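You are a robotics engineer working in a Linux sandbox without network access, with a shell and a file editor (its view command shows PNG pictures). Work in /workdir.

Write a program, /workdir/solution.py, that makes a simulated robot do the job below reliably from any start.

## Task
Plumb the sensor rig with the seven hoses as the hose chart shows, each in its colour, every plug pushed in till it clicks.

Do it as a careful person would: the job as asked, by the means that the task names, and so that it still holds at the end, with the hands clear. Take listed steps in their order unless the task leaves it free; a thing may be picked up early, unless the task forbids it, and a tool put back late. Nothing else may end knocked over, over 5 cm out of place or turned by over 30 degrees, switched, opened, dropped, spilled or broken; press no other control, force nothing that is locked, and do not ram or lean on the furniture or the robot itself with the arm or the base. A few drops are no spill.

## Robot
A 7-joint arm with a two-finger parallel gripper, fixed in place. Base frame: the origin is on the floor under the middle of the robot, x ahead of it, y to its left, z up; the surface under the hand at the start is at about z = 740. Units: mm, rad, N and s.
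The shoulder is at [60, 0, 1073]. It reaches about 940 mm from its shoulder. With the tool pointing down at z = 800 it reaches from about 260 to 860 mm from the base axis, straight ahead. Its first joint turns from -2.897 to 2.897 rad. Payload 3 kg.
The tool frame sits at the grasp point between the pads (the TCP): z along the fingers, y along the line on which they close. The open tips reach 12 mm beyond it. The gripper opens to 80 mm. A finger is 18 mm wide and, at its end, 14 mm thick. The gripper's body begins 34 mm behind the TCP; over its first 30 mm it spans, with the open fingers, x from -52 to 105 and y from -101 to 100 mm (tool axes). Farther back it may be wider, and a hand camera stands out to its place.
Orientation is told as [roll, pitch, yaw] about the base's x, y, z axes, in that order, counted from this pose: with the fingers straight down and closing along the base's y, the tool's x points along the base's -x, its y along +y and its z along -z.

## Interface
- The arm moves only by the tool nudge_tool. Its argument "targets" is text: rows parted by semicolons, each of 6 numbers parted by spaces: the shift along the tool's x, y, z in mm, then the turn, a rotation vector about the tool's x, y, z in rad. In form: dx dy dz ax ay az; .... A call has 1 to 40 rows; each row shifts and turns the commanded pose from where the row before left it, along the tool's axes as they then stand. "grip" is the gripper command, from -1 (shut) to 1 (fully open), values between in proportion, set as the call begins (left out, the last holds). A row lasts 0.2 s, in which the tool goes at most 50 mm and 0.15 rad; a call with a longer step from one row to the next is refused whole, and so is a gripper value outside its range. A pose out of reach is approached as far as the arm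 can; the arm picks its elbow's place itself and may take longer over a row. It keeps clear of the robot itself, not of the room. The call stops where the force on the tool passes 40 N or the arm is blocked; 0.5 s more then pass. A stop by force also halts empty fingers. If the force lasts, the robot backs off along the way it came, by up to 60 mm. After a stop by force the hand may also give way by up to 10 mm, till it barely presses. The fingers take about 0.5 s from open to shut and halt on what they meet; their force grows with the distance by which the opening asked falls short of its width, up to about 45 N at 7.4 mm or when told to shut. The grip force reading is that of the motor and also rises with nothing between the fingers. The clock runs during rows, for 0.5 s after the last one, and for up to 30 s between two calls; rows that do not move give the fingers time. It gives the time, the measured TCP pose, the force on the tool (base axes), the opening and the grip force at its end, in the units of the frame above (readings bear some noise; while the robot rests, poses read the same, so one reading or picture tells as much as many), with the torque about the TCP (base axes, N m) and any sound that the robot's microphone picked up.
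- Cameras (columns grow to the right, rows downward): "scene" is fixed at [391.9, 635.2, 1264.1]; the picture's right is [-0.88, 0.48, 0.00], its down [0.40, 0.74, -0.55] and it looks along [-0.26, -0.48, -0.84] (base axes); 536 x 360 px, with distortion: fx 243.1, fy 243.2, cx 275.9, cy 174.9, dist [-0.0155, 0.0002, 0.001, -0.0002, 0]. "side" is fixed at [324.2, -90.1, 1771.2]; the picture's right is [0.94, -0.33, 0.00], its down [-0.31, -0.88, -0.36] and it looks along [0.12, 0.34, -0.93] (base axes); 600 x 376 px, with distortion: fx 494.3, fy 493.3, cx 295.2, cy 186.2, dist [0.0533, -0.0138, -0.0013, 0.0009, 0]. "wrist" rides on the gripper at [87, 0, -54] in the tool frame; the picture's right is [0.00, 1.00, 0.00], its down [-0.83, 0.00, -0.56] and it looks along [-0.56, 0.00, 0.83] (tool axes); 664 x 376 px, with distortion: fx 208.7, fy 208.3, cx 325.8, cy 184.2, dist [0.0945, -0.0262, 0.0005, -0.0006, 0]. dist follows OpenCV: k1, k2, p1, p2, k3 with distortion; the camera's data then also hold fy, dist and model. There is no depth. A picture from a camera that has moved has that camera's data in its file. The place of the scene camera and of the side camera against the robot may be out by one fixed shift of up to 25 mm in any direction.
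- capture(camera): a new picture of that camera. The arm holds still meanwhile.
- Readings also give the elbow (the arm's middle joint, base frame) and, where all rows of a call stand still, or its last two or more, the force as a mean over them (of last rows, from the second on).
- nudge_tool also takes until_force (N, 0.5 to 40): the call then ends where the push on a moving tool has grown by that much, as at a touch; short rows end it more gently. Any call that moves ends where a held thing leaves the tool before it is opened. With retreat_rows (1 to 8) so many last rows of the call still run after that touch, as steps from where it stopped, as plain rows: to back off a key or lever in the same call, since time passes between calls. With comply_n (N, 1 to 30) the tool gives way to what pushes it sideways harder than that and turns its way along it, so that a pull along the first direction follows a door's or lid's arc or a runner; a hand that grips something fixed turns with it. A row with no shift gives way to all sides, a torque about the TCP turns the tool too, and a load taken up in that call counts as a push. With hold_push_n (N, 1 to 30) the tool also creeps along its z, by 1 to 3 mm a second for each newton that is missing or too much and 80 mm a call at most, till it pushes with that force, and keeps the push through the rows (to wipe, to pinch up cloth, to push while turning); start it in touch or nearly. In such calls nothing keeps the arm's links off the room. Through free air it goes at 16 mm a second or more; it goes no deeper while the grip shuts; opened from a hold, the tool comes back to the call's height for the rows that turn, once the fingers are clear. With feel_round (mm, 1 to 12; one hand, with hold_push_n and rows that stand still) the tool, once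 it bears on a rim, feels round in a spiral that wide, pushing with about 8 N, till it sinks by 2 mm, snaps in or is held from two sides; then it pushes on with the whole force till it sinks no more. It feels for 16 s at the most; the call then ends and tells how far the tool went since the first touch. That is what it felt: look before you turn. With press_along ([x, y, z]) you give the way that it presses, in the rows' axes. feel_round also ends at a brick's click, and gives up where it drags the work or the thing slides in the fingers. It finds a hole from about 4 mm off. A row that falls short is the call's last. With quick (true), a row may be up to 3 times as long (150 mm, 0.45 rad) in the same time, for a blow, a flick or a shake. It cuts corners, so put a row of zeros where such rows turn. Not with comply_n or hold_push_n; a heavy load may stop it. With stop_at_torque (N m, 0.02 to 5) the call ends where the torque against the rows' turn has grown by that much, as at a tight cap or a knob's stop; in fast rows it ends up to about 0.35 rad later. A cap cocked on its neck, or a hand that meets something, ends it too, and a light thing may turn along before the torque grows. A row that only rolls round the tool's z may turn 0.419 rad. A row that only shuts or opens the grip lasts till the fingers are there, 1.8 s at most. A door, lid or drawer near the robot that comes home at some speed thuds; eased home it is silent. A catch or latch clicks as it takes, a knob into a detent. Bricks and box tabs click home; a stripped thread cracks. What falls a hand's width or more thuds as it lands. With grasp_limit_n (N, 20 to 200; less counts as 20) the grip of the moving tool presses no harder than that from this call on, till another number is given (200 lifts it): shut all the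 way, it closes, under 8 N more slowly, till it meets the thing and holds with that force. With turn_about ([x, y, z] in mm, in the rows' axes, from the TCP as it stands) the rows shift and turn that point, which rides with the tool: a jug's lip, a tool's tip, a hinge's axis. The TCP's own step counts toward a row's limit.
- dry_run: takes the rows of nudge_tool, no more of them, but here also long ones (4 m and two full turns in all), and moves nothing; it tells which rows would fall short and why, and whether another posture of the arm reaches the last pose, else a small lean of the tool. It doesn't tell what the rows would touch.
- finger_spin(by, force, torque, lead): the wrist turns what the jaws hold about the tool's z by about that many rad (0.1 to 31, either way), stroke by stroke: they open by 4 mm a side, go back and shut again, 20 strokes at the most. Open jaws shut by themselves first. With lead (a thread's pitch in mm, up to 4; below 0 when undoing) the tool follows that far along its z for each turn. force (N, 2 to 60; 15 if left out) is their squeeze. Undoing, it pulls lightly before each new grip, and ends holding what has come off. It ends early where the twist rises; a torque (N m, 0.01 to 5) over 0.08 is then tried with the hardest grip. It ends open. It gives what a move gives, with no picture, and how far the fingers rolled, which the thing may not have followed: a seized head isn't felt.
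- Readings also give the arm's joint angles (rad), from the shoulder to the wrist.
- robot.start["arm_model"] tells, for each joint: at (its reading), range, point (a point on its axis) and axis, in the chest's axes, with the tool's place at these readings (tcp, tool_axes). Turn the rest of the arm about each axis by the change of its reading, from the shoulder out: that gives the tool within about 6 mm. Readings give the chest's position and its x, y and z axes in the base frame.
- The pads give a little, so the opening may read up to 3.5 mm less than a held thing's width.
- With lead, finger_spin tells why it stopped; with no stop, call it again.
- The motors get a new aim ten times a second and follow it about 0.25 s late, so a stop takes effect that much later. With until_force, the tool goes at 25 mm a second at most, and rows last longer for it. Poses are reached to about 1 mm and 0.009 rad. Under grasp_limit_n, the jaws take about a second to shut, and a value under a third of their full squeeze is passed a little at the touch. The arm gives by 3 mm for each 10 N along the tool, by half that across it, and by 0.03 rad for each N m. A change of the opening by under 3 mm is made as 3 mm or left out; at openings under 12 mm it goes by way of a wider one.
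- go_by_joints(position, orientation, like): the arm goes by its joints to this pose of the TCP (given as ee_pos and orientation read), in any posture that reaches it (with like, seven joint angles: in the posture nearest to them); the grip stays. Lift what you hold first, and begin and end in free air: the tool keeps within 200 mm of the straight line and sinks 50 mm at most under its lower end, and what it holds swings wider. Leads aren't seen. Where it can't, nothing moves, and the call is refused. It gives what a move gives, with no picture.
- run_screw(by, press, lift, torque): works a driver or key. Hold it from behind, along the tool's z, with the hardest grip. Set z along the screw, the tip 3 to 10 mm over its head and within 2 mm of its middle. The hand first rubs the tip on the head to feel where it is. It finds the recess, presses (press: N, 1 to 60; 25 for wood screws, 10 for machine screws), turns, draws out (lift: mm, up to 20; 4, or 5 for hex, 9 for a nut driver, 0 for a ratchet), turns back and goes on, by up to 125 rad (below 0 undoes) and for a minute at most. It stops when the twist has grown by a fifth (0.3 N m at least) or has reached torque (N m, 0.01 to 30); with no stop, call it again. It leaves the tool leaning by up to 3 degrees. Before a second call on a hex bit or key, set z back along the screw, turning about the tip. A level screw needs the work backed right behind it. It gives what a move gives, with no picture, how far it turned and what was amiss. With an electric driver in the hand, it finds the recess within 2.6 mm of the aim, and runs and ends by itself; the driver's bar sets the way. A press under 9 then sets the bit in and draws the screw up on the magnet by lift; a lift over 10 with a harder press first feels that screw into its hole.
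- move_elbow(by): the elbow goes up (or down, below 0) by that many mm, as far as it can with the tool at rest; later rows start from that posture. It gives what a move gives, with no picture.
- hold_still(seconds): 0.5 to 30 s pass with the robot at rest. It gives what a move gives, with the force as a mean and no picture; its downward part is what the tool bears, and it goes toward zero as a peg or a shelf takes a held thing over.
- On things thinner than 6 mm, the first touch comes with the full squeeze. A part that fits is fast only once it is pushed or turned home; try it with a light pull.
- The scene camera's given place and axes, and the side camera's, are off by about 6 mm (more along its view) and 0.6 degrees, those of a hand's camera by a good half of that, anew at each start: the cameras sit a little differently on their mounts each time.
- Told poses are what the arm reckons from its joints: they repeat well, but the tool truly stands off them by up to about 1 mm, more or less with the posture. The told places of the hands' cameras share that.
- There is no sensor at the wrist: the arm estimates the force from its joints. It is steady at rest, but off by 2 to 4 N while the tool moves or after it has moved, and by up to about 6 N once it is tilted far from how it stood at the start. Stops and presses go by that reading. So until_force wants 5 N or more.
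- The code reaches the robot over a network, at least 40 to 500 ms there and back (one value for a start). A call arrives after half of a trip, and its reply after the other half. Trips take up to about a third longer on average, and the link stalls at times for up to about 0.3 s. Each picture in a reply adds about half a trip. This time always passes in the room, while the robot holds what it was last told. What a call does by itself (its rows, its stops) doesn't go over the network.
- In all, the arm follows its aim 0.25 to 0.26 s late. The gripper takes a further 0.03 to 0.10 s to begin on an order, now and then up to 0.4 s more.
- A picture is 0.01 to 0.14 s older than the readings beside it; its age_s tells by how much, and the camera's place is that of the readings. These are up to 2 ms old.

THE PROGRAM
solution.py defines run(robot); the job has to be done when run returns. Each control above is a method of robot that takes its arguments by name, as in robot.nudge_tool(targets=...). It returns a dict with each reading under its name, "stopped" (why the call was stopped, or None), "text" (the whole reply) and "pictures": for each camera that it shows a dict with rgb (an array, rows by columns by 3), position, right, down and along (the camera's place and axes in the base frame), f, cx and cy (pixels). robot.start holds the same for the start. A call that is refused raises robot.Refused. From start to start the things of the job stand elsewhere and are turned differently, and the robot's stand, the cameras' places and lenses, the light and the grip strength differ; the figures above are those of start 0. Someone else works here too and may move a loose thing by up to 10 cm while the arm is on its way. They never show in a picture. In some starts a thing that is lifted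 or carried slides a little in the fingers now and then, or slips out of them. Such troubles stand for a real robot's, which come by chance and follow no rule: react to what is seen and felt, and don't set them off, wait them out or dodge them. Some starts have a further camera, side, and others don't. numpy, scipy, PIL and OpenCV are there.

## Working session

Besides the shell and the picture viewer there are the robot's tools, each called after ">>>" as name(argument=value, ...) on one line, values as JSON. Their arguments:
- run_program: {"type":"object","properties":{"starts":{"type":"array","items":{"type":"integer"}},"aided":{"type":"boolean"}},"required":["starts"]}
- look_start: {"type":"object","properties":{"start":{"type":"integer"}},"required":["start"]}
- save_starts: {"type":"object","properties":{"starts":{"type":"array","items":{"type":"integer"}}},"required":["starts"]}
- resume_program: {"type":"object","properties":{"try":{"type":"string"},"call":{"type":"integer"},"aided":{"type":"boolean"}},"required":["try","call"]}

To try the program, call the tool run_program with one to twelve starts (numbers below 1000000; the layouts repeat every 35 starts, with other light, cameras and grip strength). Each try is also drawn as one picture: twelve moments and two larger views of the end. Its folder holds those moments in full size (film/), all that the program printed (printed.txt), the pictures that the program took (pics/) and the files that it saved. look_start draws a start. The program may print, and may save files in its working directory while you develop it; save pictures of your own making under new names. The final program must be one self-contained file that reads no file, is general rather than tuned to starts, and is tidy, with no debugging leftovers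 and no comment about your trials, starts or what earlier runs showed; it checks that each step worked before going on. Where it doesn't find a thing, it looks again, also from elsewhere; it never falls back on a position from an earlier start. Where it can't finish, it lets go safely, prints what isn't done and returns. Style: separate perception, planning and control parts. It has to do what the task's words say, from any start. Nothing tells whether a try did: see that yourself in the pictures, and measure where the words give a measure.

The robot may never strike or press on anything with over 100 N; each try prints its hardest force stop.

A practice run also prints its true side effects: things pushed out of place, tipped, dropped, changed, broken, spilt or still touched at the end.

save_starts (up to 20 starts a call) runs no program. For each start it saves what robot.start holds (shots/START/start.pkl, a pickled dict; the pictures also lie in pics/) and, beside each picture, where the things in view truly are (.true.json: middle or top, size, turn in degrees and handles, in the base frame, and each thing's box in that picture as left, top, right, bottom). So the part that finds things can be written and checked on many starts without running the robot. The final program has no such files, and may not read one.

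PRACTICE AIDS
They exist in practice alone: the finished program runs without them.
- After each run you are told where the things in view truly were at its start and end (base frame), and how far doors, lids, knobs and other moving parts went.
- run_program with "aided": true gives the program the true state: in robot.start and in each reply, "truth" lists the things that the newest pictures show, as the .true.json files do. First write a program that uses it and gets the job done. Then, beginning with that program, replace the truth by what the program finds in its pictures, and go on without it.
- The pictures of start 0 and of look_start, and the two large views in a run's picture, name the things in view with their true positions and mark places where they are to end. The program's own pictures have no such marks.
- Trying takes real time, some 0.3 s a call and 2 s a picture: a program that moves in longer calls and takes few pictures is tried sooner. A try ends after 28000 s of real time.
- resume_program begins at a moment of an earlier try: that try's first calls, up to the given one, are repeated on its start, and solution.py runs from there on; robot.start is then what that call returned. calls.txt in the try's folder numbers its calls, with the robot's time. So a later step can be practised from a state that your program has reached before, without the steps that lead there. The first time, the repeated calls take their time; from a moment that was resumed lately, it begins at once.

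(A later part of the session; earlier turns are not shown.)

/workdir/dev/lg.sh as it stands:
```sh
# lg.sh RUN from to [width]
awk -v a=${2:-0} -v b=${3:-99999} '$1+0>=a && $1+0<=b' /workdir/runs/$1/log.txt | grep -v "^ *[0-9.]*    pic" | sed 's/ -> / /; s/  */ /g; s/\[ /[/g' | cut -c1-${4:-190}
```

```bash
cd /workdir; for d in runs/037_* runs/038_*; do echo -n "${d#runs/} clicks $(grep -c 'push True' $d/log.txt) pops $(grep -c ' pop' $d/log.txt) thuds $(grep -c thud $d/log.txt) setdowns $(grep -c ' set_down ' $d/log.txt) caught $(grep -c caught $d/log.txt); "; done; echo; sh dev/lg.sh 034_start45 690 720 260 | grep push; grep -h "push True" runs/03[024]_*/log.txt | sed 's/.*true \[//; s/\].*//' | awk '{print int($3+0.5)}' | sort -n | uniq -c | tr '\n' ';'; echo; grep -n "TROUBLE" runs/038_start710090/log.txt runs/038_start773862/log.txt | cut -c1-150
```

```text
037_start105014 clicks 14 pops 0 thuds 0 setdowns 0 caught 0; 037_start140015 clicks 14 pops 0 thuds 0 setdowns 0 caught 0; 037_start175016 clicks 14 pops 0 thuds 0 setdowns 0 caught 0; 037_start210018 clicks 14 pops 0 thuds 0 setdowns 0 caught 0; 037_start245020 clicks 14 pops 0 thuds 0 setdowns 0 caught 0; 037_start280021 clicks 14 pops 0 thuds 0 setdowns 0 caught 1; 037_start315028 clicks 14 pops 0 thuds 0 setdowns 1 caught 0; 037_start350031 clicks 14 pops 0 thuds 0 setdowns 0 caught 0; 037_start35007 clicks 14 pops 0 thuds 0 setdowns 0 caught 0; 037_start385022 clicks 14 pops 0 thuds 0 setdowns 0 caught 0; 037_start420034 clicks 15 pops 0 thuds 0 setdowns 0 caught 0; 037_start70008 clicks 15 pops 0 thuds 0 setdowns 0 caught 0; 038_start455000 clicks 14 pops 0 thuds 0 setdowns 0 caught 0; 038_start486886 clicks 14 pops 0 thuds 0 setdowns 0 caught 0; 038_start518772 clicks 14 pops 0 thuds 0 setdowns 0 caught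 0; 038_start550658 clicks 14 pops 0 thuds 0 setdowns 0 caught 0; 038_start582544 clicks 14 pops 0 thuds 0 setdowns 0 caught 0; 038_start614430 clicks 14 pops 0 thuds 0 setdowns 0 caught 0; 038_start646316 clicks 14 pops 0 thuds 0 setdowns 0 caught 0; 038_start678204 clicks 14 pops 0 thuds 0 setdowns 0 caught 0; 038_start710090 clicks 14 pops 0 thuds 0 setdowns 2 caught 3; 038_start741976 clicks 14 pops 0 thuds 0 setdowns 0 caught 0; 038_start773862 clicks 14 pops 0 thuds 0 setdowns 3 caught 0; 038_start805748 clicks 14 pops 0 thuds 0 setdowns 0 caught 0; 
 694.3 push False ball [-0.1 0.3 -4.6] true [-0.8 0.5 12.9] hand [-6.6 -0.4 11.3] tilt 3 F [-3.8 -0.9 0.8] 9@25 14@23 21@22 18@22 23@22 25@21 1@21
 710.1 push True ball [0.9 0.2 -8.7] true [0.1 -0. 11.9] hand [-3.3 0.2 10.7] tilt 2 F [-1.6 -4.6 -1.3] 13@25 19@25 25@25 28@23 27@23 30@22 31@22 28@21 -1@21
    138 0;    101 10;    176 11;     73 12;      5 13;
runs/038_start710090/log.txt:255: 992.1 seat TROUBLE there is no room beside the port Pose([  34 -144   96] h258 t20)
runs/038_start710090/log.txt:258: 998.8 insert TROUBLE the hose is snagged Pose([  34 -142  198] h258 t20)
runs/038_start710090/log.txt:259: 998.8 plug_next TROUBLE the hose is snagged Pose([  34 -142  198] h258 t20)
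runs/038_start773862/log.txt:61: 244.7 pick TROUBLE the grasp missed the barrel Pose([   5 -327   37] h216 t-54)
runs/038_start773862/log.txt:62: 244.7 plug_next TROUBLE the grasp missed the barrel Pose([   5 -327   37] h216 t-54)
runs/038_start773862/log.txt:162: 661.8 seat TROUBLE the plug did not click home Pose([  29 -122   97] h80 t19)
runs/038_start773862/log.txt:170: 683.5 seat TROUBLE the port's hole was not found Pose([  28 -118   93] h80 t20)
runs/038_start773862/log.txt:178: 708.8 seat TROUBLE the port's hole was not found Pose([  26 -119   92] h130 t20)
runs/038_start773862/log.txt:179: 708.8 insert TROUBLE the port's hole was not found Pose([  26 -119   92] h130 t20)
runs/038_start773862/log.txt:180: 708.8 plug_next TROUBLE the port's hole was not found Pose([  26 -119   92] h130 t20)
```

```bash
cd /workdir; t=$(grep TROUBLE runs/038_start710090/log.txt | head -1 | awk '{print int($1)}'); sh dev/lg.sh 038_start710090 $((t-110)) $((t+130)) 190 | grep -v unfold; python3 dev/sm.py 038_start773862 | cut -c1-330
```

```text
 885.0 >> insert [1 Ins(Pose([30 54 78] h278 t20))] call 503 q [0.2 0.2 -0.4 2.3 0.5 0.9 -2.4] skew 0.45
 886.0 elbow q [0.2 0.2 -0.4 2.3 0.5 0.9 -2.4] skew 0.45 > q [0.2 0.2 -0.4 2.3 0.5 0.9 -2.4] skew 0.45 
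 888.6 sight slide -0.4 y -0.0 score 0.61 port 0.90 [0. -0. 0.] pic 89
 896.9 turn_upright None Hold([-6. 0. 11.5] 72) ball [-10.8 -0.2 6.5] F [1.3 0.2 -1.5] 
 905.4 find_hole None 0.3 1.2 ball [-0.1 -0.3 1.1] F [0.8 -2.2 1.4] 
 914.1 push False ball [1.4 -0.7 -3. ] F [4.7 5.1 -2.1] 12@28 18@27 21@26 23@25 23@26 26@25 -2@25
 917.5 regrip None ball [0.1 -0.7 -5.3] F [0.7 0.8 1.5] 
 925.0 push True ball [0.3 -0.4 -8.7] F [3.6 7.7 1.8] 15@24 25@24 27@24 26@21 28@21 2@21
 925.0 seat None
 933.4 >> plug_next [red] call 538 q [0.1 0.1 -0.4 2.2 0.4 1.1 -2.3] skew 0.43
 941.3 loose_plugs [Plug([-84 252 14] h105 r0)]
 949.3 measure Plug([-83 252 15] h106 r0) side 0.81 pic 93
 956.3 held slide -3.2 y 1.0 score 0.66 pic 94 
 959.5 held slide 0.2 y 1.4 score 0.59 pic 95 
 959.5 pick Plug([-83 252 15] h106 r0)
 959.5 >> carry [Pose([31 -159 68] h258 t20) [557.4 -97.5 794.9]] call 562 q [-0.2 0.4 0.2 2.5 1. 0.8 0.3] skew 0.10
 975.7 >> insert [B Ins(Pose([31 -159 68] h258 t20))] call 565 q [-0.4 0.3 -0.2 1.9 0.4 1.2 -2.2] skew 0.23
 980.0 sight slide -0.4 y 0.2 score 0.67 port 0.87 [-0.6 -0.2 0. ] pic 98
 990.3 turn_upright failed ball [-30.4 -0.6 7.4] F [2.7 -0.4 -0.9]
 992.1 seat TROUBLE there is no room beside the port Pose([34 -144 96] h258 t20)
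 997.1 caught Pose([34 -141 188] h258 t20) F [-1.4 1. -5.9]
 998.8 caught Pose([34 -142 198] h258 t20) F [-0.8 2.3 -5.7]
 998.8 insert TROUBLE the hose is snagged Pose([34 -142 198] h258 t20)
 998.8 plug_next TROUBLE the hose is snagged Pose([34 -142 198] h258 t20)
 998.8 plan_set_down Plug([-72 232 14] h118 r0)
 998.8 >> carry [Pose([-70 229 24] h118 t-40) [557.4 -97.5 794.9]] call 580 q [-0.4 0.3 -0.2 2. 0.4 1. -2.2] skew 0.19
1000.6 caught Pose([33 -137 206] h259 t19) F [-1.6 0.1 -2.4]
1021.5 set_down None
1033.8 inspect lost set() pic 101
1033.8 >> plug_next [red] call 599 q [-0.3 0.5 -0.2 1.5 0.1 1.3 -0.1] skew 0.14
1042.6 loose_plugs [Plug([-88 203 14] h197 r-0)]
1047.3 elbow q [-0.1 0.5 0.6 2.2 -0.2 1.3 0.2] skew 0.57 > q [0. 0.4 0.4 2.2 -0.1 1.3 0.2] skew 0.41 
1049.7 measure Plug([-88 203 16] h198 r0) side 0.82 pic 105
1056.8 held slide -1.4 y 0.6 score 0.59 pic 106 
1056.8 pick Plug([-88 203 16] h198 r0)
1056.8 >> carry [Pose([31 -159 68] h258 t20) [557.4 -97.5 794.9]] call 620 q [-0.1 0.6 0.3 2.2 -0.3 1.2 0.1] skew 0.28
1070.0 >> insert [B Ins(Pose([31 -159 68] h258 t20))] call 622 q [-0.4 0.3 -0.2 1.9 0.4 1.2 -2.2] skew 0.20
1074.3 sight slide -0.9 y -0.0 score 0.65 port 0.88 [-0.6 0.1 0. ] pic 109
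1085.6 turn_upright None Hold([-6.1 0. 11. ] 72) ball [-8.6 -0.9 6.9] F [0. 1.1 -1.7] 
1094.2 find_hole None 0.5 2.0 ball [-1.4 -0.1 0.1] F [-0.7 0.8 0.2] 
1101.8 push True ball [0.6 -0.2 -7.1] F [0.8 2.8 3.8] 11@26 15@26 19@25 18@23 18@21 4@21
1101.8 seat None
1110.4 >> plug_next [green] call 648 q [-0.5 0.3 -0.2 1.9 0.4 1.1 -2.3] skew 0.16
1121.7 loose_plugs [Plug([125 217 14] h277 r-0) Plug([161 222 14] h277 r-0)]
038_start773862
74 [-20 -296 14] h89 p-1.3 >G h140 t20 #56 |s-0.2/0.34 k18 u f-0.0 0.6 1.4 NO7 R OK8
179 [63 -363 19] h215 r-17 p1.2
   187 plan_set_down Plug([-3 -327 14] h240 r0)
234 [1 -331 19] h196 r14
   245 pick TROUBLE the grasp missed the barrel Pose([5 -327 37] h216 t-54)
282 [31 -334 16] h210 p4.1 p1.2 >F h140 t20 #181 |s1.9/0.45 k39 u f1.1 2.4 OK6
366 [-110 -293 15] h87 p-2.7 p0.3 >H h60 t10 #234 |s0.5/0.37 k48 u f-0.1 1.9 OK7
459 [-82 -332 15] h230 p-1.3 >V h120 t20 #282 |s-0.7/0.48 k56 u f0.1 2.1 OK7
544 [101 167 15] h262 p-0.1 >A h80 t20 #332 |s0.0/0.66 p0.00 k64 u f1.5 1.0 NO7 R NO12 R NO12 R
   660 draw_out True ball [-7.6 -2.1 5.7] F [0.1 1.4 -0.1]
   662 seat TROUBLE the plug did not click home Pose([29 -122 97] h80 t19) |s3.3/0.42 p0.37 k67 u ffailed -
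   684 seat TROUBLE the port's hole was not found Pose([28 -118 93] h80 t20) |s0.0/0.42 k70 u ffailed -
   709 seat TROUBLE the port's hole was not found Pose([26 -119 92] h130 t20)
   709 insert TROUBLE the port's hole was not found Pose([26 -119 92] h130 t20)
   709 plan_set_down Plug([93 216 14] h262 r0)
781 [96 220 15] h241 p0.2 >A h80 t20 #474 |s1.0/0.65 p0.65 k81 u f1.0 0.6 2.1 OK6
888 [-127 -284 16] h253 p-1.0 >4 h130 t20 #525 |s-1.0/0.61 k89 u f0.7 1.6 OK5
969 [-79 192 15] h262 p-1.5 >C h70 t10 #575 |s-0.8/0.63 k97 u f0.6 1.9 NO7 R OK5
1074 [-119 -341 15] h233 p-0.6 >2 h90 t20 #631 |s0.2/0.54 k105 u f0.8 0.8 0.0 0.3 -0.1 2.6 OK6
1175 [-8 181 15] h262 p-1.3 >1 h270 t20 #695 |s-1.4/0.52 k113 u f0.2 2.6 OK5
1259 [-10 281 15] h91 p-0.5 >B h250 t20 #741 |s-1.1/0.60 k121 u f0.6 1.9 OK7
1348 [137 162 15] h263 p-1.9 >3 h280 t20 #793 |s-1.7/0.59 k129 u f0.3 2.8 OK5
1434 [-55 269 17] h74 r-13 p-1.6 >D h270 t20 #839 |s-2.1/0.54 k137 u f0.5 2.3 OK7
1520 [48 -282 15] h97 p-1.2
   1527 plan_set_down Plug([-51 -299 14] h52 r0)
1580 [-50 -298 16] h52 p-1.1 >P h300 t15 #920 |s-1.6/0.34 k150 u f1.2 2.2 OK6
1676 [-20 223 17] h151 p-0.2 >E h200 t20 #966 |s0.5/0.47 k158 u f0.9 2.2 OK5
```

```bash
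cd /workdir; ls; ls src dev; cat dev/mk.sh; wc -l src/*.py solution.py; diff -r src src_038 && echo same
```

```text
__pycache__
dev
pics
runs
shots
solution.py
src
src_016
src_019
src_025
src_026
src_030
src_032
src_033
src_036
src_038
start0
view
dev:
base.py
camlib.py
crop.py
drift.py
drift2.py
drift3.py
e1.py
e2.py
e3.py
e4.py
e5.py
e6.py
e7.py
e8.py
ed.py
feas.py
findrig.py
fitrig.py
fitrig2.py
go_regrip.py
kin.py
lean.py
lg.sh
lib.py
mk.sh
mont.py
reach.py
res.py
rig0.npz
rig1.npz
rigs.pkl
sm.py
sm.sh
surround.py
t_det.py
t_plan.py
wire.py
wire2.py
worlds.pkl

src:
a_head.py
b_see.py
c_plan.py
d_arm.py
e_job.py
x_collect.py
x_log.py
x_probe.py
x_resume.py
cd /workdir; cat src/a_head.py src/b_see.py src/c_plan.py src/d_arm.py src/e_job.py "$@" > solution.py; python3 -m py_compile solution.py && wc -l solution.py
   204 src/a_head.py
   376 src/b_see.py
   347 src/c_plan.py
   194 src/d_arm.py
   643 src/e_job.py
    29 src/x_collect.py
   140 src/x_log.py
    11 src/x_probe.py
    35 src/x_resume.py
  1904 solution.py
  3883 total
same
```

```bash
cd /workdir; sh dev/mk.sh; sed -n 1,600p solution.py
```

```text
1764 solution.py
"""Plumb the sensor rig with the seven hoses of the hose chart.

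A lying plug is taken by its barrel with the hand leaning back over the hose. At its port the
slanted tip is pressed against the side of the port's post, which turns the plug upright between
the pads; then it is lifted into the hole and pushed home. The far end of the hose is laid out on
a free spot beside the rig, from where it is plugged in the same way.

Units are mm, rad and N, in the robot's base frame unless a name says otherwise.
"""
import itertools
from dataclasses import dataclass, replace

import cv2
import numpy as np
from scipy.optimize import brentq, least_squares, minimize
from scipy.spatial import ConvexHull
from scipy.spatial.transform import Rotation

# ======================================================================================
# The job and the shapes of its parts
# ======================================================================================

CHART = (("white", "FG"), ("white", "HV"), ("blue", "4A"), ("yellow", "2C"),
         ("red", "1B"), ("green", "3D"), ("white", "PE"))

# The rig's frame: x to its back, y to its left, z up, with the origin on the bench under port V.
PORTS = {"1": (32, 38, 55), "2": (32, -38, 55), "3": (-32, 38, 55), "4": (-32, -38, 55),
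         "V": (0, 0, 55), "A": (28, -119.3, 45), "B": (28, -175.4, 45),
         "C": (-30, -119.3, 45), "D": (-30, -175.4, 45), "P": (107.6, 46, 69),
         "E": (107.6, -26, 59), "F": (107.6, -74, 59), "G": (107.6, -136.2, 59),
         "H": (107.6, -184.3, 59)}
# Boxes of the rig as x from, x to, y from, y to, top.
BLOCKS = ((-81, 140, -217, 106, 12), (-65, 54, -62, 62, 40), (-65, 51, -200, -94, 30),
          (70, 127, -205, -115, 44), (70, 127, -93, -7, 44), (69, 128, 16, 92, 54),
          (-21, 5, 62, 106, 41))
POST_RADIUS = 7.6
BENCH_Z = 740.0
MAT = 8.0

# A plug is measured from the middle of its coloured barrel; its tip ends in a ball.
BARREL_RADIUS, BARREL_HALF, TIP, BALL = 6.5, 12.0, 22.0, 2.6
# The edges of one half of a plug seen from its side, from (along, across) to (along, across).
PLUG_EDGES = np.array([[(21.8, 0), (21, 1.7)], [(19, 2.6), (13.5, 2.6)], [(12.4, 0), (12.4, 2)],
                       [(12.4, 3.8), (12.2, 5.6)], [(11, 6.5), (4, 6.5)], [(3, 6.5), (-11, 6.5)],
                       [(-12.2, 5.8), (-12.4, 4.5)], [(-12.4, 3), (-12.4, 0)], [(-13.5, 3.9), (-19, 3)],
                       [(-20.2, 2), (-20.2, 0)]])

UP = np.array([0.0, 0.0, 1.0])
deg = np.radians


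# ======================================================================================
# Geometry
# ======================================================================================

def unit(vector):
    return np.asarray(vector, float) / np.linalg.norm(vector)


def level(heading):
    """The level unit vector with this heading."""
    return np.array([np.cos(heading), np.sin(heading), 0.0])


def heading_of(vector):
    return np.arctan2(vector[1], vector[0])


def wrap(angle):
    return (angle + np.pi) % (2 * np.pi) - np.pi


def tool_axes(heading, tilt):
    """The tool's axes with the camera's side towards `heading` and lowered by `tilt`."""
    ahead = level(heading)
    x = ahead * np.cos(tilt) - UP * np.sin(tilt)
    z = -UP * np.cos(tilt) - ahead * np.sin(tilt)
    return np.column_stack([x, np.cross(z, x), z])


@dataclass
class Pose:
    """A pose of the tool whose fingers close along a level line."""
    position: np.ndarray
    heading: float
    tilt: float

    @property
    def axes(self):
        return tool_axes(self.heading, self.tilt)

    def to_base(self, points):
        return points @ self.axes.T + self.position

    def to_tool(self, points):
        return (points - self.position) @ self.axes

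    def shifted(self, shift):
        return replace(self, position=self.position + shift)

    def at_height(self, z):
        return self.shifted(UP * (z - self.position[2]))

    @staticmethod
    def placing(point_in_tool, point, heading, tilt):
        """The pose that brings a point of the tool to a point of the room."""
        return Pose(point - tool_axes(heading, tilt) @ point_in_tool, heading, tilt)


@dataclass
class Rig:
    origin: np.ndarray
    yaw: float

    @property
    def axes(self):
        return Rotation.from_euler("z", self.yaw).as_matrix()

    def to_base(self, points):
        return np.asarray(points, float) @ self.axes.T + self.origin

    def to_rig(self, points):
        return (np.asarray(points, float) - self.origin) @ self.axes

    def port(self, name):
        return self.to_base(PORTS[name])

    def floor(self, points):
        """The height of the bench or of the rig's blocks under points."""
        x, y, _ = np.moveaxis(self.to_rig(points), -1, 0)
        tops = [top * ((x > x0) & (x < x1) & (y > y0) & (y < y1)) for x0, x1, y0, y1, top in BLOCKS]
        return self.origin[2] + np.max(tops, axis=0)


@dataclass(eq=False)
class Plug:
    """The middle of a plug's barrel and the direction of its tip."""
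    centre: np.ndarray
    axis: np.ndarray


def apart(plug, others, distance):
    return all(np.linalg.norm(plug.centre - other.centre) > distance for other in others)


@dataclass
class Hold:
    """How a plug sits in the hand: the middle of its barrel in the tool's frame, and the angle
    by which the hand leans back over the hose from standing square on the plug."""
    centre: np.ndarray
    lean: float

    @property
    def axis(self):
        return np.array([np.cos(self.lean), 0.0, np.sin(self.lean)])

    @property
    def ball(self):
        return self.centre + (TIP - BALL) * self.axis

    @property
    def pivot(self):
        """The plug turns about the point where it leaves the pads at their rear edge."""
        return self.centre - self.axis * min(BARREL_HALF, (self.centre[0] + 8) / max(0.05, self.axis[0]))

    @property
    def sound(self):
        """Whether the barrel sticks out far enough to be plugged in, and is still held firmly."""
        return -1.5 < (self.centre - self.pivot) @ self.axis and self.centre @ self.axis < 17

    def turned_to(self, ball):
        """The hold after the plug has turned between the pads till its tip is at this point."""
        way = ball - self.pivot
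        turned = Hold(np.zeros(3), np.arctan2(way[2], way[0]))
        return replace(turned, centre=ball - turned.ball)

    def upright(self, tilt):
        """The hold after the plug has been turned to hang straight down from a hand with this tilt."""
        down = np.array([np.sin(tilt), 0.0, np.cos(tilt)])
        return self.turned_to(self.pivot + down * np.linalg.norm(self.ball - self.pivot))


def prism(profile, y_from, y_to):
    return np.array([(x, y, z) for x, z in profile for y in (y_from, y_to)], float)


def finger_corners(opening):
    """Corner points of the two fingers in the tool's frame."""
    half = opening / 2
    finger = np.vstack([prism([(-9, 12), (9, 12)], half, half + 14), prism([(-11, -34), (11, -34)], half, half + 36)])
    return [finger, finger * [1, -1, 1]]


HAND = (prism([(21, -34), (-21, -34), (32, -95), (-32, -95), (32, -126), (-32, -126)], -102, 102),
        prism([(-52, -45), (-20, -45), (-52, -95), (-20, -95)], -23, 23),
        prism([(97, -47), (77, -61), (90, -80), (110, -66)], -22, 22),
        prism([(90, -63), (93, -72), (28, -92), (30, -101)], -10, 10),
        np.array([55 * level(angle) + [0, 0, z] for angle in deg(np.arange(0, 360, 45)) for z in (-126, -320)]))
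PALM_EDGE = np.array([(x, y, z) for x, z in ((22, -33), (22, -45), (-21, -33)) for y in range(-100, 101, 10)], float)
SHOULDER = np.array([60.0, 0.0, 1073.0])
UPPER_ARM, FOREARM, WRIST = 327.0, 393.0, 207.0
WRIST_STOP = deg(135)   # the middle of the angles that the last joint cannot take
CAMERA, CAMERA_LOOKS = np.array([87.0, 0.0, -54.0]), np.array([-0.56, 0.0, 0.83])

# ======================================================================================
# Perception
# ======================================================================================

class View:
    """A picture with its camera.

    `error` is the camera's shift and turn on its mount, `gains` undo its colour cast, `pose` is that
    of the hand it rides on, and `covers` are the corner points of the hand's parts in front of it.
    """

    def __init__(self, picture, error=np.zeros(6), gains=np.ones(3), pose=None, covers=()):
        self.picture, self.gains, self.pose, self.covers = picture, gains, pose, covers
        self.rgb = picture["rgb"]
        self._likeness = {}
        u, _, vt = np.linalg.svd(np.column_stack([picture[k] for k in ("right", "down", "along")]))
        self.told_axes = u @ vt
        self.focal = np.array([picture["f"], picture.get("fy", picture["f"])])
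        self.middle = np.array([picture["cx"], picture["cy"]])
        self.lens = picture.get("dist", [0.0] * 5)
        self.correct(error)

    def correct(self, error):
        self.position = np.array(self.picture["position"], float) + self.told_axes @ error[:3]
        self.axes = self.told_axes @ Rotation.from_rotvec(error[3:]).as_matrix()

    def project(self, points):
        """Pixels of points (..., 3); what lies behind the camera lands far outside the picture."""
        local = (points - self.position) @ self.axes
        depth = np.maximum(local[..., 2], 1.0)
        x, y = local[..., 0] / depth, local[..., 1] / depth
        r2 = x * x + y * y
        k1, k2, p1, p2, k3 = self.lens[:5]
        gain = 1 + r2 * (k1 + r2 * (k2 + r2 * k3))
        pixels = np.stack([x * gain + 2 * p1 * x * y + p2 * (r2 + 2 * x * x),
                           y * gain + 2 * p2 * x * y + p1 * (r2 + 2 * y * y)], -1)
        pixels = pixels * self.focal + self.middle
        pixels[r2 > 3.3] = -1000.0
        return pixels

    def shows(self, points, border=0):
        pixels = self.project(points)
        size = np.array(self.rgb.shape[1::-1])
        return np.all((pixels >= border) & (pixels <= size - 1 - border), axis=-1)

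    def sample(self, image, points, outside=0.0):
        """Values of an image of this view at the pixels of points (..., 3)."""
        pixels = self.project(points).astype(np.float32)
        rows = pixels.reshape(-1, pixels.shape[-2], 2)
        values = cv2.remap(image, rows, None, cv2.INTER_LINEAR, borderValue=outside)
        return values.reshape(pixels.shape[:-1] + image.shape[2:])

    def likeness(self, colour):
        """An image that is about 1 higher on a hose of this colour than around it; NaN if covered."""
        if colour not in self._likeness:
            rgb = cv2.GaussianBlur(self.rgb * self.gains, (0, 0), 0.6).astype(np.float32)
            r, g, b = np.moveaxis(rgb / (rgb.max(-1, keepdims=True) + 10), -1, 0)
            if colour == "white":
                image = np.log(rgb.min(-1) + 25) / 0.35
            else:
                image = {"red": (r - g - (g - b).clip(0)) / 0.55, "yellow": (np.minimum(r, g) - b - 0.1) / 0.45,
                         "blue": (b - g - 0.04) / 0.4, "green": (g - np.maximum(r, b)) / 0.42}[colour].clip(0, 1.1)
            for corners in self.covers:
                pixels = self.project(self.pose.to_base(corners)).astype(np.int32)
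                cv2.fillConvexPoly(image, cv2.convexHull(pixels[pixels[:, 0] > -1000]), float("nan"))
            self._likeness[colour] = image
        return self._likeness[colour]

    def colour_at(self, colour, points):
        return self.sample(self.likeness(colour), points, np.nan)


def level_grid(centre, half_x, half_y, step):
    """Points (rows along y, columns along x, 3) of a level rectangle."""
    x, y = np.meshgrid(np.arange(-half_x, half_x + step / 2, step),
                       np.arange(-half_y, half_y + step / 2, step))
    return np.stack([x, y, np.zeros_like(x)], -1) + centre


def find_rig(view):
    """Search a view for the pattern of the orange port caps; gives (caps matched, rig)."""
    step, pad = 3.0, 80
    red, green, blue = np.moveaxis(view.rgb.astype(np.float32), -1, 0)
    orange = np.minimum(red - green, 2.5 * (green - blue) + 10).clip(0) / (red + green + blue + 40)
    grid = level_grid(np.array([540.0, 0.0, BENCH_Z]), 450, 750, step)
    caps = {}
    for height in {port[2] for port in PORTS.values()}:
        seen = cv2.GaussianBlur(view.sample(orange, grid + UP * height), (0, 0), 1.3)
        spots = cv2.GaussianBlur(cv2.morphologyEx(seen, cv2.MORPH_TOPHAT, np.ones((9, 9))), (0, 0), 1)
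        caps[height] = np.pad(((spots - 0.01) / 0.05).clip(0, 1), pad)
    rows, columns = grid.shape[:2]
    best = (0.0, None)
    for yaw in deg(np.arange(-180, 180, 2.0)):
        votes = np.zeros((rows, columns), np.float32)
        for x, y, height in Rig(np.zeros(3), yaw).to_base(list(PORTS.values())):
            row, column = round(y / step) + pad, round(x / step) + pad
            votes += caps[round(height, 1)][row:row + rows, column:column + columns]
        _, score, _, (column, row) = cv2.minMaxLoc(cv2.GaussianBlur(votes, (0, 0), 1))
        if score > best[0]:
            best = (score, Rig(grid[row, column], yaw))
    return best


def rig_guesses(views):
    """The rough poses of the rig in those views that show most of its caps, the clearest first."""
    found = sorted(map(find_rig, views), key=lambda result: -result[0])
    return [rig for score, rig in found if score > 7]


def match_port(view, guess, reach):
    """Find an empty port's ring within `reach` of a guess; gives (likeness, place on its level)."""
    step, half = 0.4, 6.4
    if not view.shows(guess[None], 8)[0]:
        return 0.0, guess
    radius = np.linalg.norm(level_grid(np.zeros(3), half, half, step), axis=-1)
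    ring = cv2.GaussianBlur((radius > 3.2).astype(np.float32), (0, 0), 1.3)
    warmth = view.rgb[..., 0].astype(np.float32) - view.rgb[..., 2]
    patch = view.sample(warmth, level_grid(guess, reach + half, reach + half, step))
    scores = cv2.matchTemplate(patch, ring, cv2.TM_CCOEFF_NORMED, mask=(radius < 6.2).astype(np.float32))
    scores = np.nan_to_num(scores, posinf=0, neginf=0)
    _, score, _, (column, row) = cv2.minMaxLoc(scores)
    if min(row, column) == 0 or max(row, column) == len(scores) - 1:
        return 0.0, guess

    def peak(before, after):
        return 0.5 * (before - after) / min(before - 2 * score + after, -1e-6)

    x = column + peak(scores[row, column - 1], scores[row, column + 1])
    y = row + peak(scores[row - 1, column], scores[row + 1, column])
    return score, guess + np.array([x * step - reach, y * step - reach, 0.0])


def fit_rig(views, rig, error, free_camera, names=tuple(PORTS)):
    """Refine the rig's pose, and the camera's mounting if free, from the empty ports in the views.

    Gives (rig, camera error, number of sightings that agree).
    """
    values = np.r_[rig.origin, rig.yaw, error]
    first = values.copy()
    slack = np.r_[30, 30, 0.15, 0.2, 1.5, 1.5, 1.5, 0.002, 0.002, 0.002]
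    if not free_camera:
        slack[2], slack[4:] = 0.01, slack[4:] * 1e-4
    agreeing = 0
    for reach in (16.0, 6.0, 4.0):
        sightings = []
        for view in views:
            view.correct(values[4:])
            found = {name: match_port(view, Rig(values[:3], values[3]).port(name), reach) for name in names}
            found = {name: place for name, (score, place) in found.items() if score > 0.75}
            if found:
                pixels = view.project(np.array(list(found.values())))
                sightings.append((view, np.array([PORTS[name] for name in found]), pixels))
        if not sightings:
            return rig, error, 0

        def misfit(scaled):
            trial = first + scaled * slack
            misses = []
            for view, ports, pixels in sightings:
                view.correct(trial[4:])
                misses.append((view.project(Rig(trial[:3], trial[3]).to_base(ports)) - pixels).ravel())
            return np.r_[np.concatenate(misses), 0.4 * scaled]

        result = least_squares(misfit, (values - first) / slack, loss="soft_l1", f_scale=0.5)
        values = first + result.x * slack
        agreeing = int(np.sum(np.linalg.norm(result.fun[:-10].reshape(-1, 2), axis=1) < 1.5))
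    for view in views:
        view.correct(values[4:])
    return Rig(values[:3], values[3]), values[4:], agreeing


def colour_gains(views, rig):
    """The factors that make the top of the rig's grey block read neutral."""
    top = rig.to_base(level_grid(UP * BLOCKS[1][4], 50, 50, 5))
    pixels = np.concatenate([view.sample(view.rgb, top)[view.shows(top)] for view in views])
    grey = np.median(pixels, axis=0)
    return grey.mean() / grey


def known_mean(values, axis=None, unknown=np.nan):
    """The mean of the values that are not NaN."""
    known = np.isfinite(values)
    count = known.sum(axis)
    return np.where(count > 0, np.where(known, values, 0).sum(axis) / np.maximum(count, 1), unknown)


def barrel_outline(plug, eye, grow):
    """Points on the outline of a barrel, enlarged by `grow`, as seen from `eye`.

    Gives four rows: the two sides, then the end at the tip and the end at the hose.
    """
    ray = unit(plug.centre - eye)
    side = unit(np.cross(plug.axis, ray))
    bulge = np.cross(plug.axis, side) * np.sign(plug.axis @ ray)
    along = np.outer(np.linspace(-9.5, 9.5, 6), plug.axis)
    angles = deg([-58, -48, -38, 38, 48, 58])
    radius, half = BARREL_RADIUS + grow, BARREL_HALF + grow
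    end = half * plug.axis + radius * (np.outer(np.sin(angles), side) + np.outer(np.cos(angles), bulge))
    return plug.centre + np.stack([along + radius * side, along - radius * side, end, -end])


def outline_contrasts(view, colour, plug, width):
    """How much more of the colour lies inside than outside the four parts of a plug's outline."""
    rings = np.stack([barrel_outline(plug, view.position, grow) for grow in (-width, width)])
    inner, outer = view.colour_at(colour, rings)
    return known_mean((inner - outer).clip(-0.5, 1.5), axis=1)


def outline_match(views, colour, plug, width):
    return known_mean(np.array([outline_contrasts(view, colour, plug, width) for view in views]), 0, 0.0).mean()


def barrel_score(views, colour, plug):
    """How well the views, which may disagree a little, show an evenly coloured barrel at this place."""
    slips = level_grid(np.zeros(3), 2.4, 2.4, 1.2).reshape(-1, 1, 3)
    scores = []
    for view in views:
        core, inside, around = (view.colour_at(colour, slips + barrel_outline(plug, view.position, grow).reshape(-1, 3))
                                for grow in (-5.5, -3, 2.5))
        inside = np.hstack([core, inside])
        seen = np.isfinite(inside).all(axis=1) & (np.isfinite(around).mean(axis=1) > 0.7)
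        if seen.mean() > 0.5:
            dimmest, brightest = np.percentile(inside[seen], [15, 85], axis=1)
            set_off = np.minimum(1.0, dimmest - np.nanpercentile(around[seen], 75, axis=1))
            scores.append(np.max(set_off - (brightest - dimmest - 0.6).clip(0)))
    return float(np.mean(scores)) if scores else 0.0


def hose_behind(views, colour, plug):
    """How clearly a hose leaves the end of the plug that is taken for its rear; middling if that is hidden."""
    scores = []
    for view in views:
        side = unit(np.cross(plug.axis, plug.centre - view.position))
        behind = plug.centre - np.outer([24, 27, 30, 33, 36], plug.axis)
        fan = view.colour_at(colour, behind[:, None] + np.outer(np.arange(-9, 9.1, 1.5), side))
        scores.append(known_mean(fan[:, 2:-2].max(axis=1) - np.median(fan, axis=1)))
    return known_mean(np.array(scores), unknown=0.5)


def fit_plug(views, colour, guess, rests_at=None, widths=(2.2, 1.2)):
    """Fit a plug to its outlines in the views, lying flat at the height `rests_at` if that is given."""
    def plug_at(values):
        rise, z = (0.0, rests_at) if rests_at is not None else (values[3] / 12, values[4])
        return Plug(np.r_[values[:2], z], level(values[2] / 12) * np.cos(rise) + UP * np.sin(rise))

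    values = np.r_[guess.centre[:2], 12 * heading_of(guess.axis), 12 * np.arcsin(guess.axis[2]), guess.centre[2]]
    values = values[:3 if rests_at is not None else 5]
    for width in widths:
        simplex = values + np.vstack([np.zeros(len(values)), np.eye(len(values)) * max(width, 0.8)])
        options = {"initial_simplex": simplex, "xatol": 0.06 * width, "fatol": 0.002 * width ** 2}
        values = minimize(lambda trial: -outline_match(views, colour, plug_at(trial), width), values,
                          method="Nelder-Mead", options=options).x
    return plug_at(values)


def barrel_kernels(angle, step):
    """Averaging kernels for three strips inside a flat barrel and four strips around it."""
    grid = level_grid(np.zeros(3), 20, 20, step)
    along, across = grid @ level(angle), grid @ level(angle + np.pi / 2)

    def strip(along_at, along_half, across_at, across_half):
        weights = ((along_half - np.abs(along - along_at)) / step + 0.5).clip(0, 1)
        weights *= ((across_half - np.abs(across - across_at)) / step + 0.5).clip(0, 1)
        return (weights / weights.sum()).astype(np.float32)

    return ([strip(0, 9, offset, 1.5) for offset in (-3.7, 0, 3.7)],
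            [strip(0, 9, offset, 1.5) for offset in (-10, 10)]
            + [(strip(end, 2, -6, 1.5) + strip(end, 2, 6, 1.5)) / 2 for end in (-17.5, 17.5)])


def barrel_guesses(views, colour, rig, centre, reach, heights):
    """Rough places of barrels around a point, the likeliest first."""
    step = 2.0
    angles = deg(np.arange(0, 180, 15))
    kernels = [barrel_kernels(angle, step) for angle in angles]
    grid = level_grid(centre * [1, 1, 0], reach + 20, reach + 20, step)
    scores = np.zeros((len(heights), len(angles)) + grid.shape[:2], np.float32)
    for i, height in enumerate(heights):
        maps = [view.colour_at(colour, grid + UP * height) for view in views]
        seen = [cv2.erode(np.isfinite(m).astype(np.uint8), np.ones((11, 11)), borderValue=0) for m in maps]
        for image, valid in zip(maps, seen):
            image = np.nan_to_num(image, nan=float(known_mean(image, unknown=0.0)))
            for j, (inside, around) in enumerate(kernels):
                contrast = (np.min([cv2.filter2D(image, -1, kernel) for kernel in inside], axis=0)
                            - np.max([cv2.filter2D(image, -1, kernel) for kernel in around], axis=0))
                scores[i, j] += contrast.clip(-0.3, 1) * valid
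        scores[i] /= np.maximum(np.sum(seen, axis=0), 1 if len(heights) < 3 else 2)
        scores[i][:, rig.floor(grid) > height - 3] = 0
    best = scores.max(axis=(0, 1))
    guesses = []
    while len(guesses) < 10:
        _, score, _, (column, row) = cv2.minMaxLoc(best)
        if score < 0.25:
            break
        i, j = np.unravel_index(scores[:, :, row, column].argmax(), scores.shape[:2])
        guesses.append(Plug(grid[row, column] + UP * heights[i], level(angles[j])))
        cv2.circle(best, (column, row), 6, 0.0, -1)
    return guesses


def rest_plug(views, colour, guess, rig):
    """Fit a loose plug; one that is about level with the bench or a mat is taken to lie flat on it."""
    heights = rig.origin[2] + BARREL_RADIUS + np.array([0.0, MAT])
    if guess.centre[2] > heights[1] + 1:
        guess = fit_plug(views, colour, guess)
        if guess.centre[2] > heights[1] + 6:
            return guess
    return max((fit_plug(views, colour, guess, height) for height in heights),
               key=lambda plug: outline_match(views, colour, plug, 1.2))


def measure_plug(close, distant, colour, guess, rig, as_supplied):
    """Fit a plug in close views from its side and from above; once moved, its hose may prop up its rear."""
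    rough = rest_plug(distant + close, colour, guess, rig)
    plug = fit_plug(close, colour, rough, widths=(2.2, 1.2, 0.8, 0.5))
    if outline_match(close[:1], colour, plug, 1.2) < 0.35:
        plug = rough
    rise, on_mat = np.degrees(np.arcsin(plug.axis[2])), rig.origin[2] + MAT + BARREL_RADIUS
    if as_supplied or (-5 < rise < 13 and plug.centre[2] < on_mat + 4):
        plug = fit_plug(close[1:], colour, plug, plug.centre[2] if abs(rise) < 14 else on_mat)
    return plug


def is_plug(views, colour, plug, rig):
    """Whether a fitted barrel is a loose plug; much else is white, so a white one has to show its hose."""
    return (barrel_score(views, colour, plug) > 0.6 and abs(plug.axis[2]) < 0.85
            and -4 < plug.centre[2] - BARREL_RADIUS - rig.floor(plug.centre) < 40
            and (colour != "white" or hose_behind(views, colour, plug) > 0.45))


def loose_plugs(views, colour, rig, centre, reach, on_rig):
    """The plugs of a colour that lie within `reach` of a point."""
    heights = rig.origin[2] + BARREL_RADIUS + MAT * np.arange(9 if on_rig else 2)
    plugs = []
    for guess in barrel_guesses(views, colour, rig, centre, reach, heights):
        if apart(guess, plugs, 18):
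            plug = rest_plug(views, colour, guess, rig)
            plug = max(plug, replace(plug, axis=-plug.axis), key=lambda facing: hose_behind(views, colour, facing))
            if is_plug(views, colour, plug, rig) and apart(plug, plugs, 14):
                plugs.append(plug)
    return plugs


def held_match(view, hold, offsets):
    """How well a view shows the held plug when that is shifted by offsets (along, across).

    In the hand's shade a plug may be darker or lighter than what is behind it, so any step in
    colour counts for an edge; steps along the barrel count against it.
    """
    image = cv2.GaussianBlur(np.log(view.rgb.astype(np.float32) + 15), (0, 0), 0.8)

    def colours(points):
        places = hold.centre + (offsets[:, None] + points.reshape(-1, 2)) @ np.array([hold.axis, [0, 1, 0]])
        return view.sample(image, view.pose.to_base(places)).reshape(len(offsets), *points.shape[:2], 3)

    def strength(steps):
        return np.tanh(np.linalg.norm(steps, axis=-1) / 0.5).reshape(len(offsets), -1).mean(axis=1)

    ends = np.array([PLUG_EDGES, PLUG_EDGES * [1, -1]]).reshape(-1, 2, 2)
    way = ends[:, 1:] - ends[:, :1]
    normals = 0.6 * way[..., ::-1] * [1, -1] / np.linalg.norm(way, axis=-1, keepdims=True)
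    edges = ends[:, :1] + way * np.linspace(0, 1, 5)[:, None]
    across_edges = (colours(edges + normals) - colours(edges - normals)).mean(axis=2)
    along_barrel = np.diff(colours(level_grid(np.zeros(3), 10, 4, 2)[..., :2]), axis=2)
    return strength(across_edges) - 0.7 * strength(along_barrel)


def fit_held(views, hold):
    """Find how far a held plug has slid along its axis, and its place across it; gives (score, hold)."""
    best = np.zeros(2)
    for reach, step in (((21, 2.5), 0.5), ((0.6, 0.6), 0.1)):
        offsets = best + level_grid(np.zeros(3), *reach, step).reshape(-1, 3)[:, :2]
        scores = np.mean([held_match(view, hold, offsets) for view in views], axis=0)
        scores -= 0.04 * np.tanh((offsets[:, 0] / 6) ** 2)
        best = offsets[scores.argmax()]
    return float(scores.max()), replace(hold, centre=hold.centre + best[0] * hold.axis + [0, best[1], 0])


# ======================================================================================
# Planning
# ======================================================================================

OPENING = 27.0          # wide enough for a barrel, narrow enough to pass beside the next one
TRAVEL_Z = 925.0        # above the arches of the plugged hoses
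FREE_Z = 975.0          # no plugged hose can be pulled up so far
HANGING_Z = 1080.0      # a held hose hangs free of the bench
CROSSING_Z = 1200.0     # it hangs free of the rig and its hoses
HOSE_REACH = 255.0      # how far the ends of a hose can be drawn apart without pulling on a port
LAY_DISTANCE = 220.0    # from a port to where the far plug of its hose is laid
DRAWN_ROUND = 0.19      # the part of the hand's turn by which that plug is then drawn round the port
FULL_STRETCH = 700.0    # from the shoulder to the wrist
LEAST_LEAN = deg(29)    # of a hold that can be swung upright in a port

# What stands around the rig, in its frame: the chart that leans behind it and a bin on its right.
CHART_FACE = np.array([(160 + 0.36 * z, y, z) for y in range(-330, 221, 15) for z in range(0, 311, 15)])
BIN = level_grid(np.array([120.0, -620.0, 130.0]), 120, 120, 20).reshape(-1, 3)
```

```bash
cd /workdir; ls runs | tail; ls runs/* | tail -30
```

```text
038_start518772
038_start550658
038_start582544
038_start614430
038_start646316
038_start678204
038_start710090
038_start741976
038_start773862
038_start805748
state_0236_plug_next.pkl
state_0257_lay_out.pkl
state_0262_insert.pkl
state_0289_plug_next.pkl
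state_0309_carry.pkl
state_0312_insert.pkl
state_0344_plug_next.pkl
state_0365_lay_out.pkl
state_0370_insert.pkl
state_0393_plug_next.pkl
state_0413_carry.pkl
state_0415_insert.pkl
state_0440_plug_next.pkl
state_0461_lay_out.pkl
state_0467_insert.pkl
state_0491_plug_next.pkl
state_0511_carry.pkl
state_0514_insert.pkl
state_0536_plug_next.pkl
state_0557_lay_out.pkl
state_0562_insert.pkl
state_0601_plug_next.pkl
state_0621_carry.pkl
state_0623_insert.pkl
state_0648_plug_next.pkl
state_0668_lay_out.pkl
state_0675_insert.pkl
state_0698_plug_next.pkl
state_0718_carry.pkl
state_0720_insert.pkl
```

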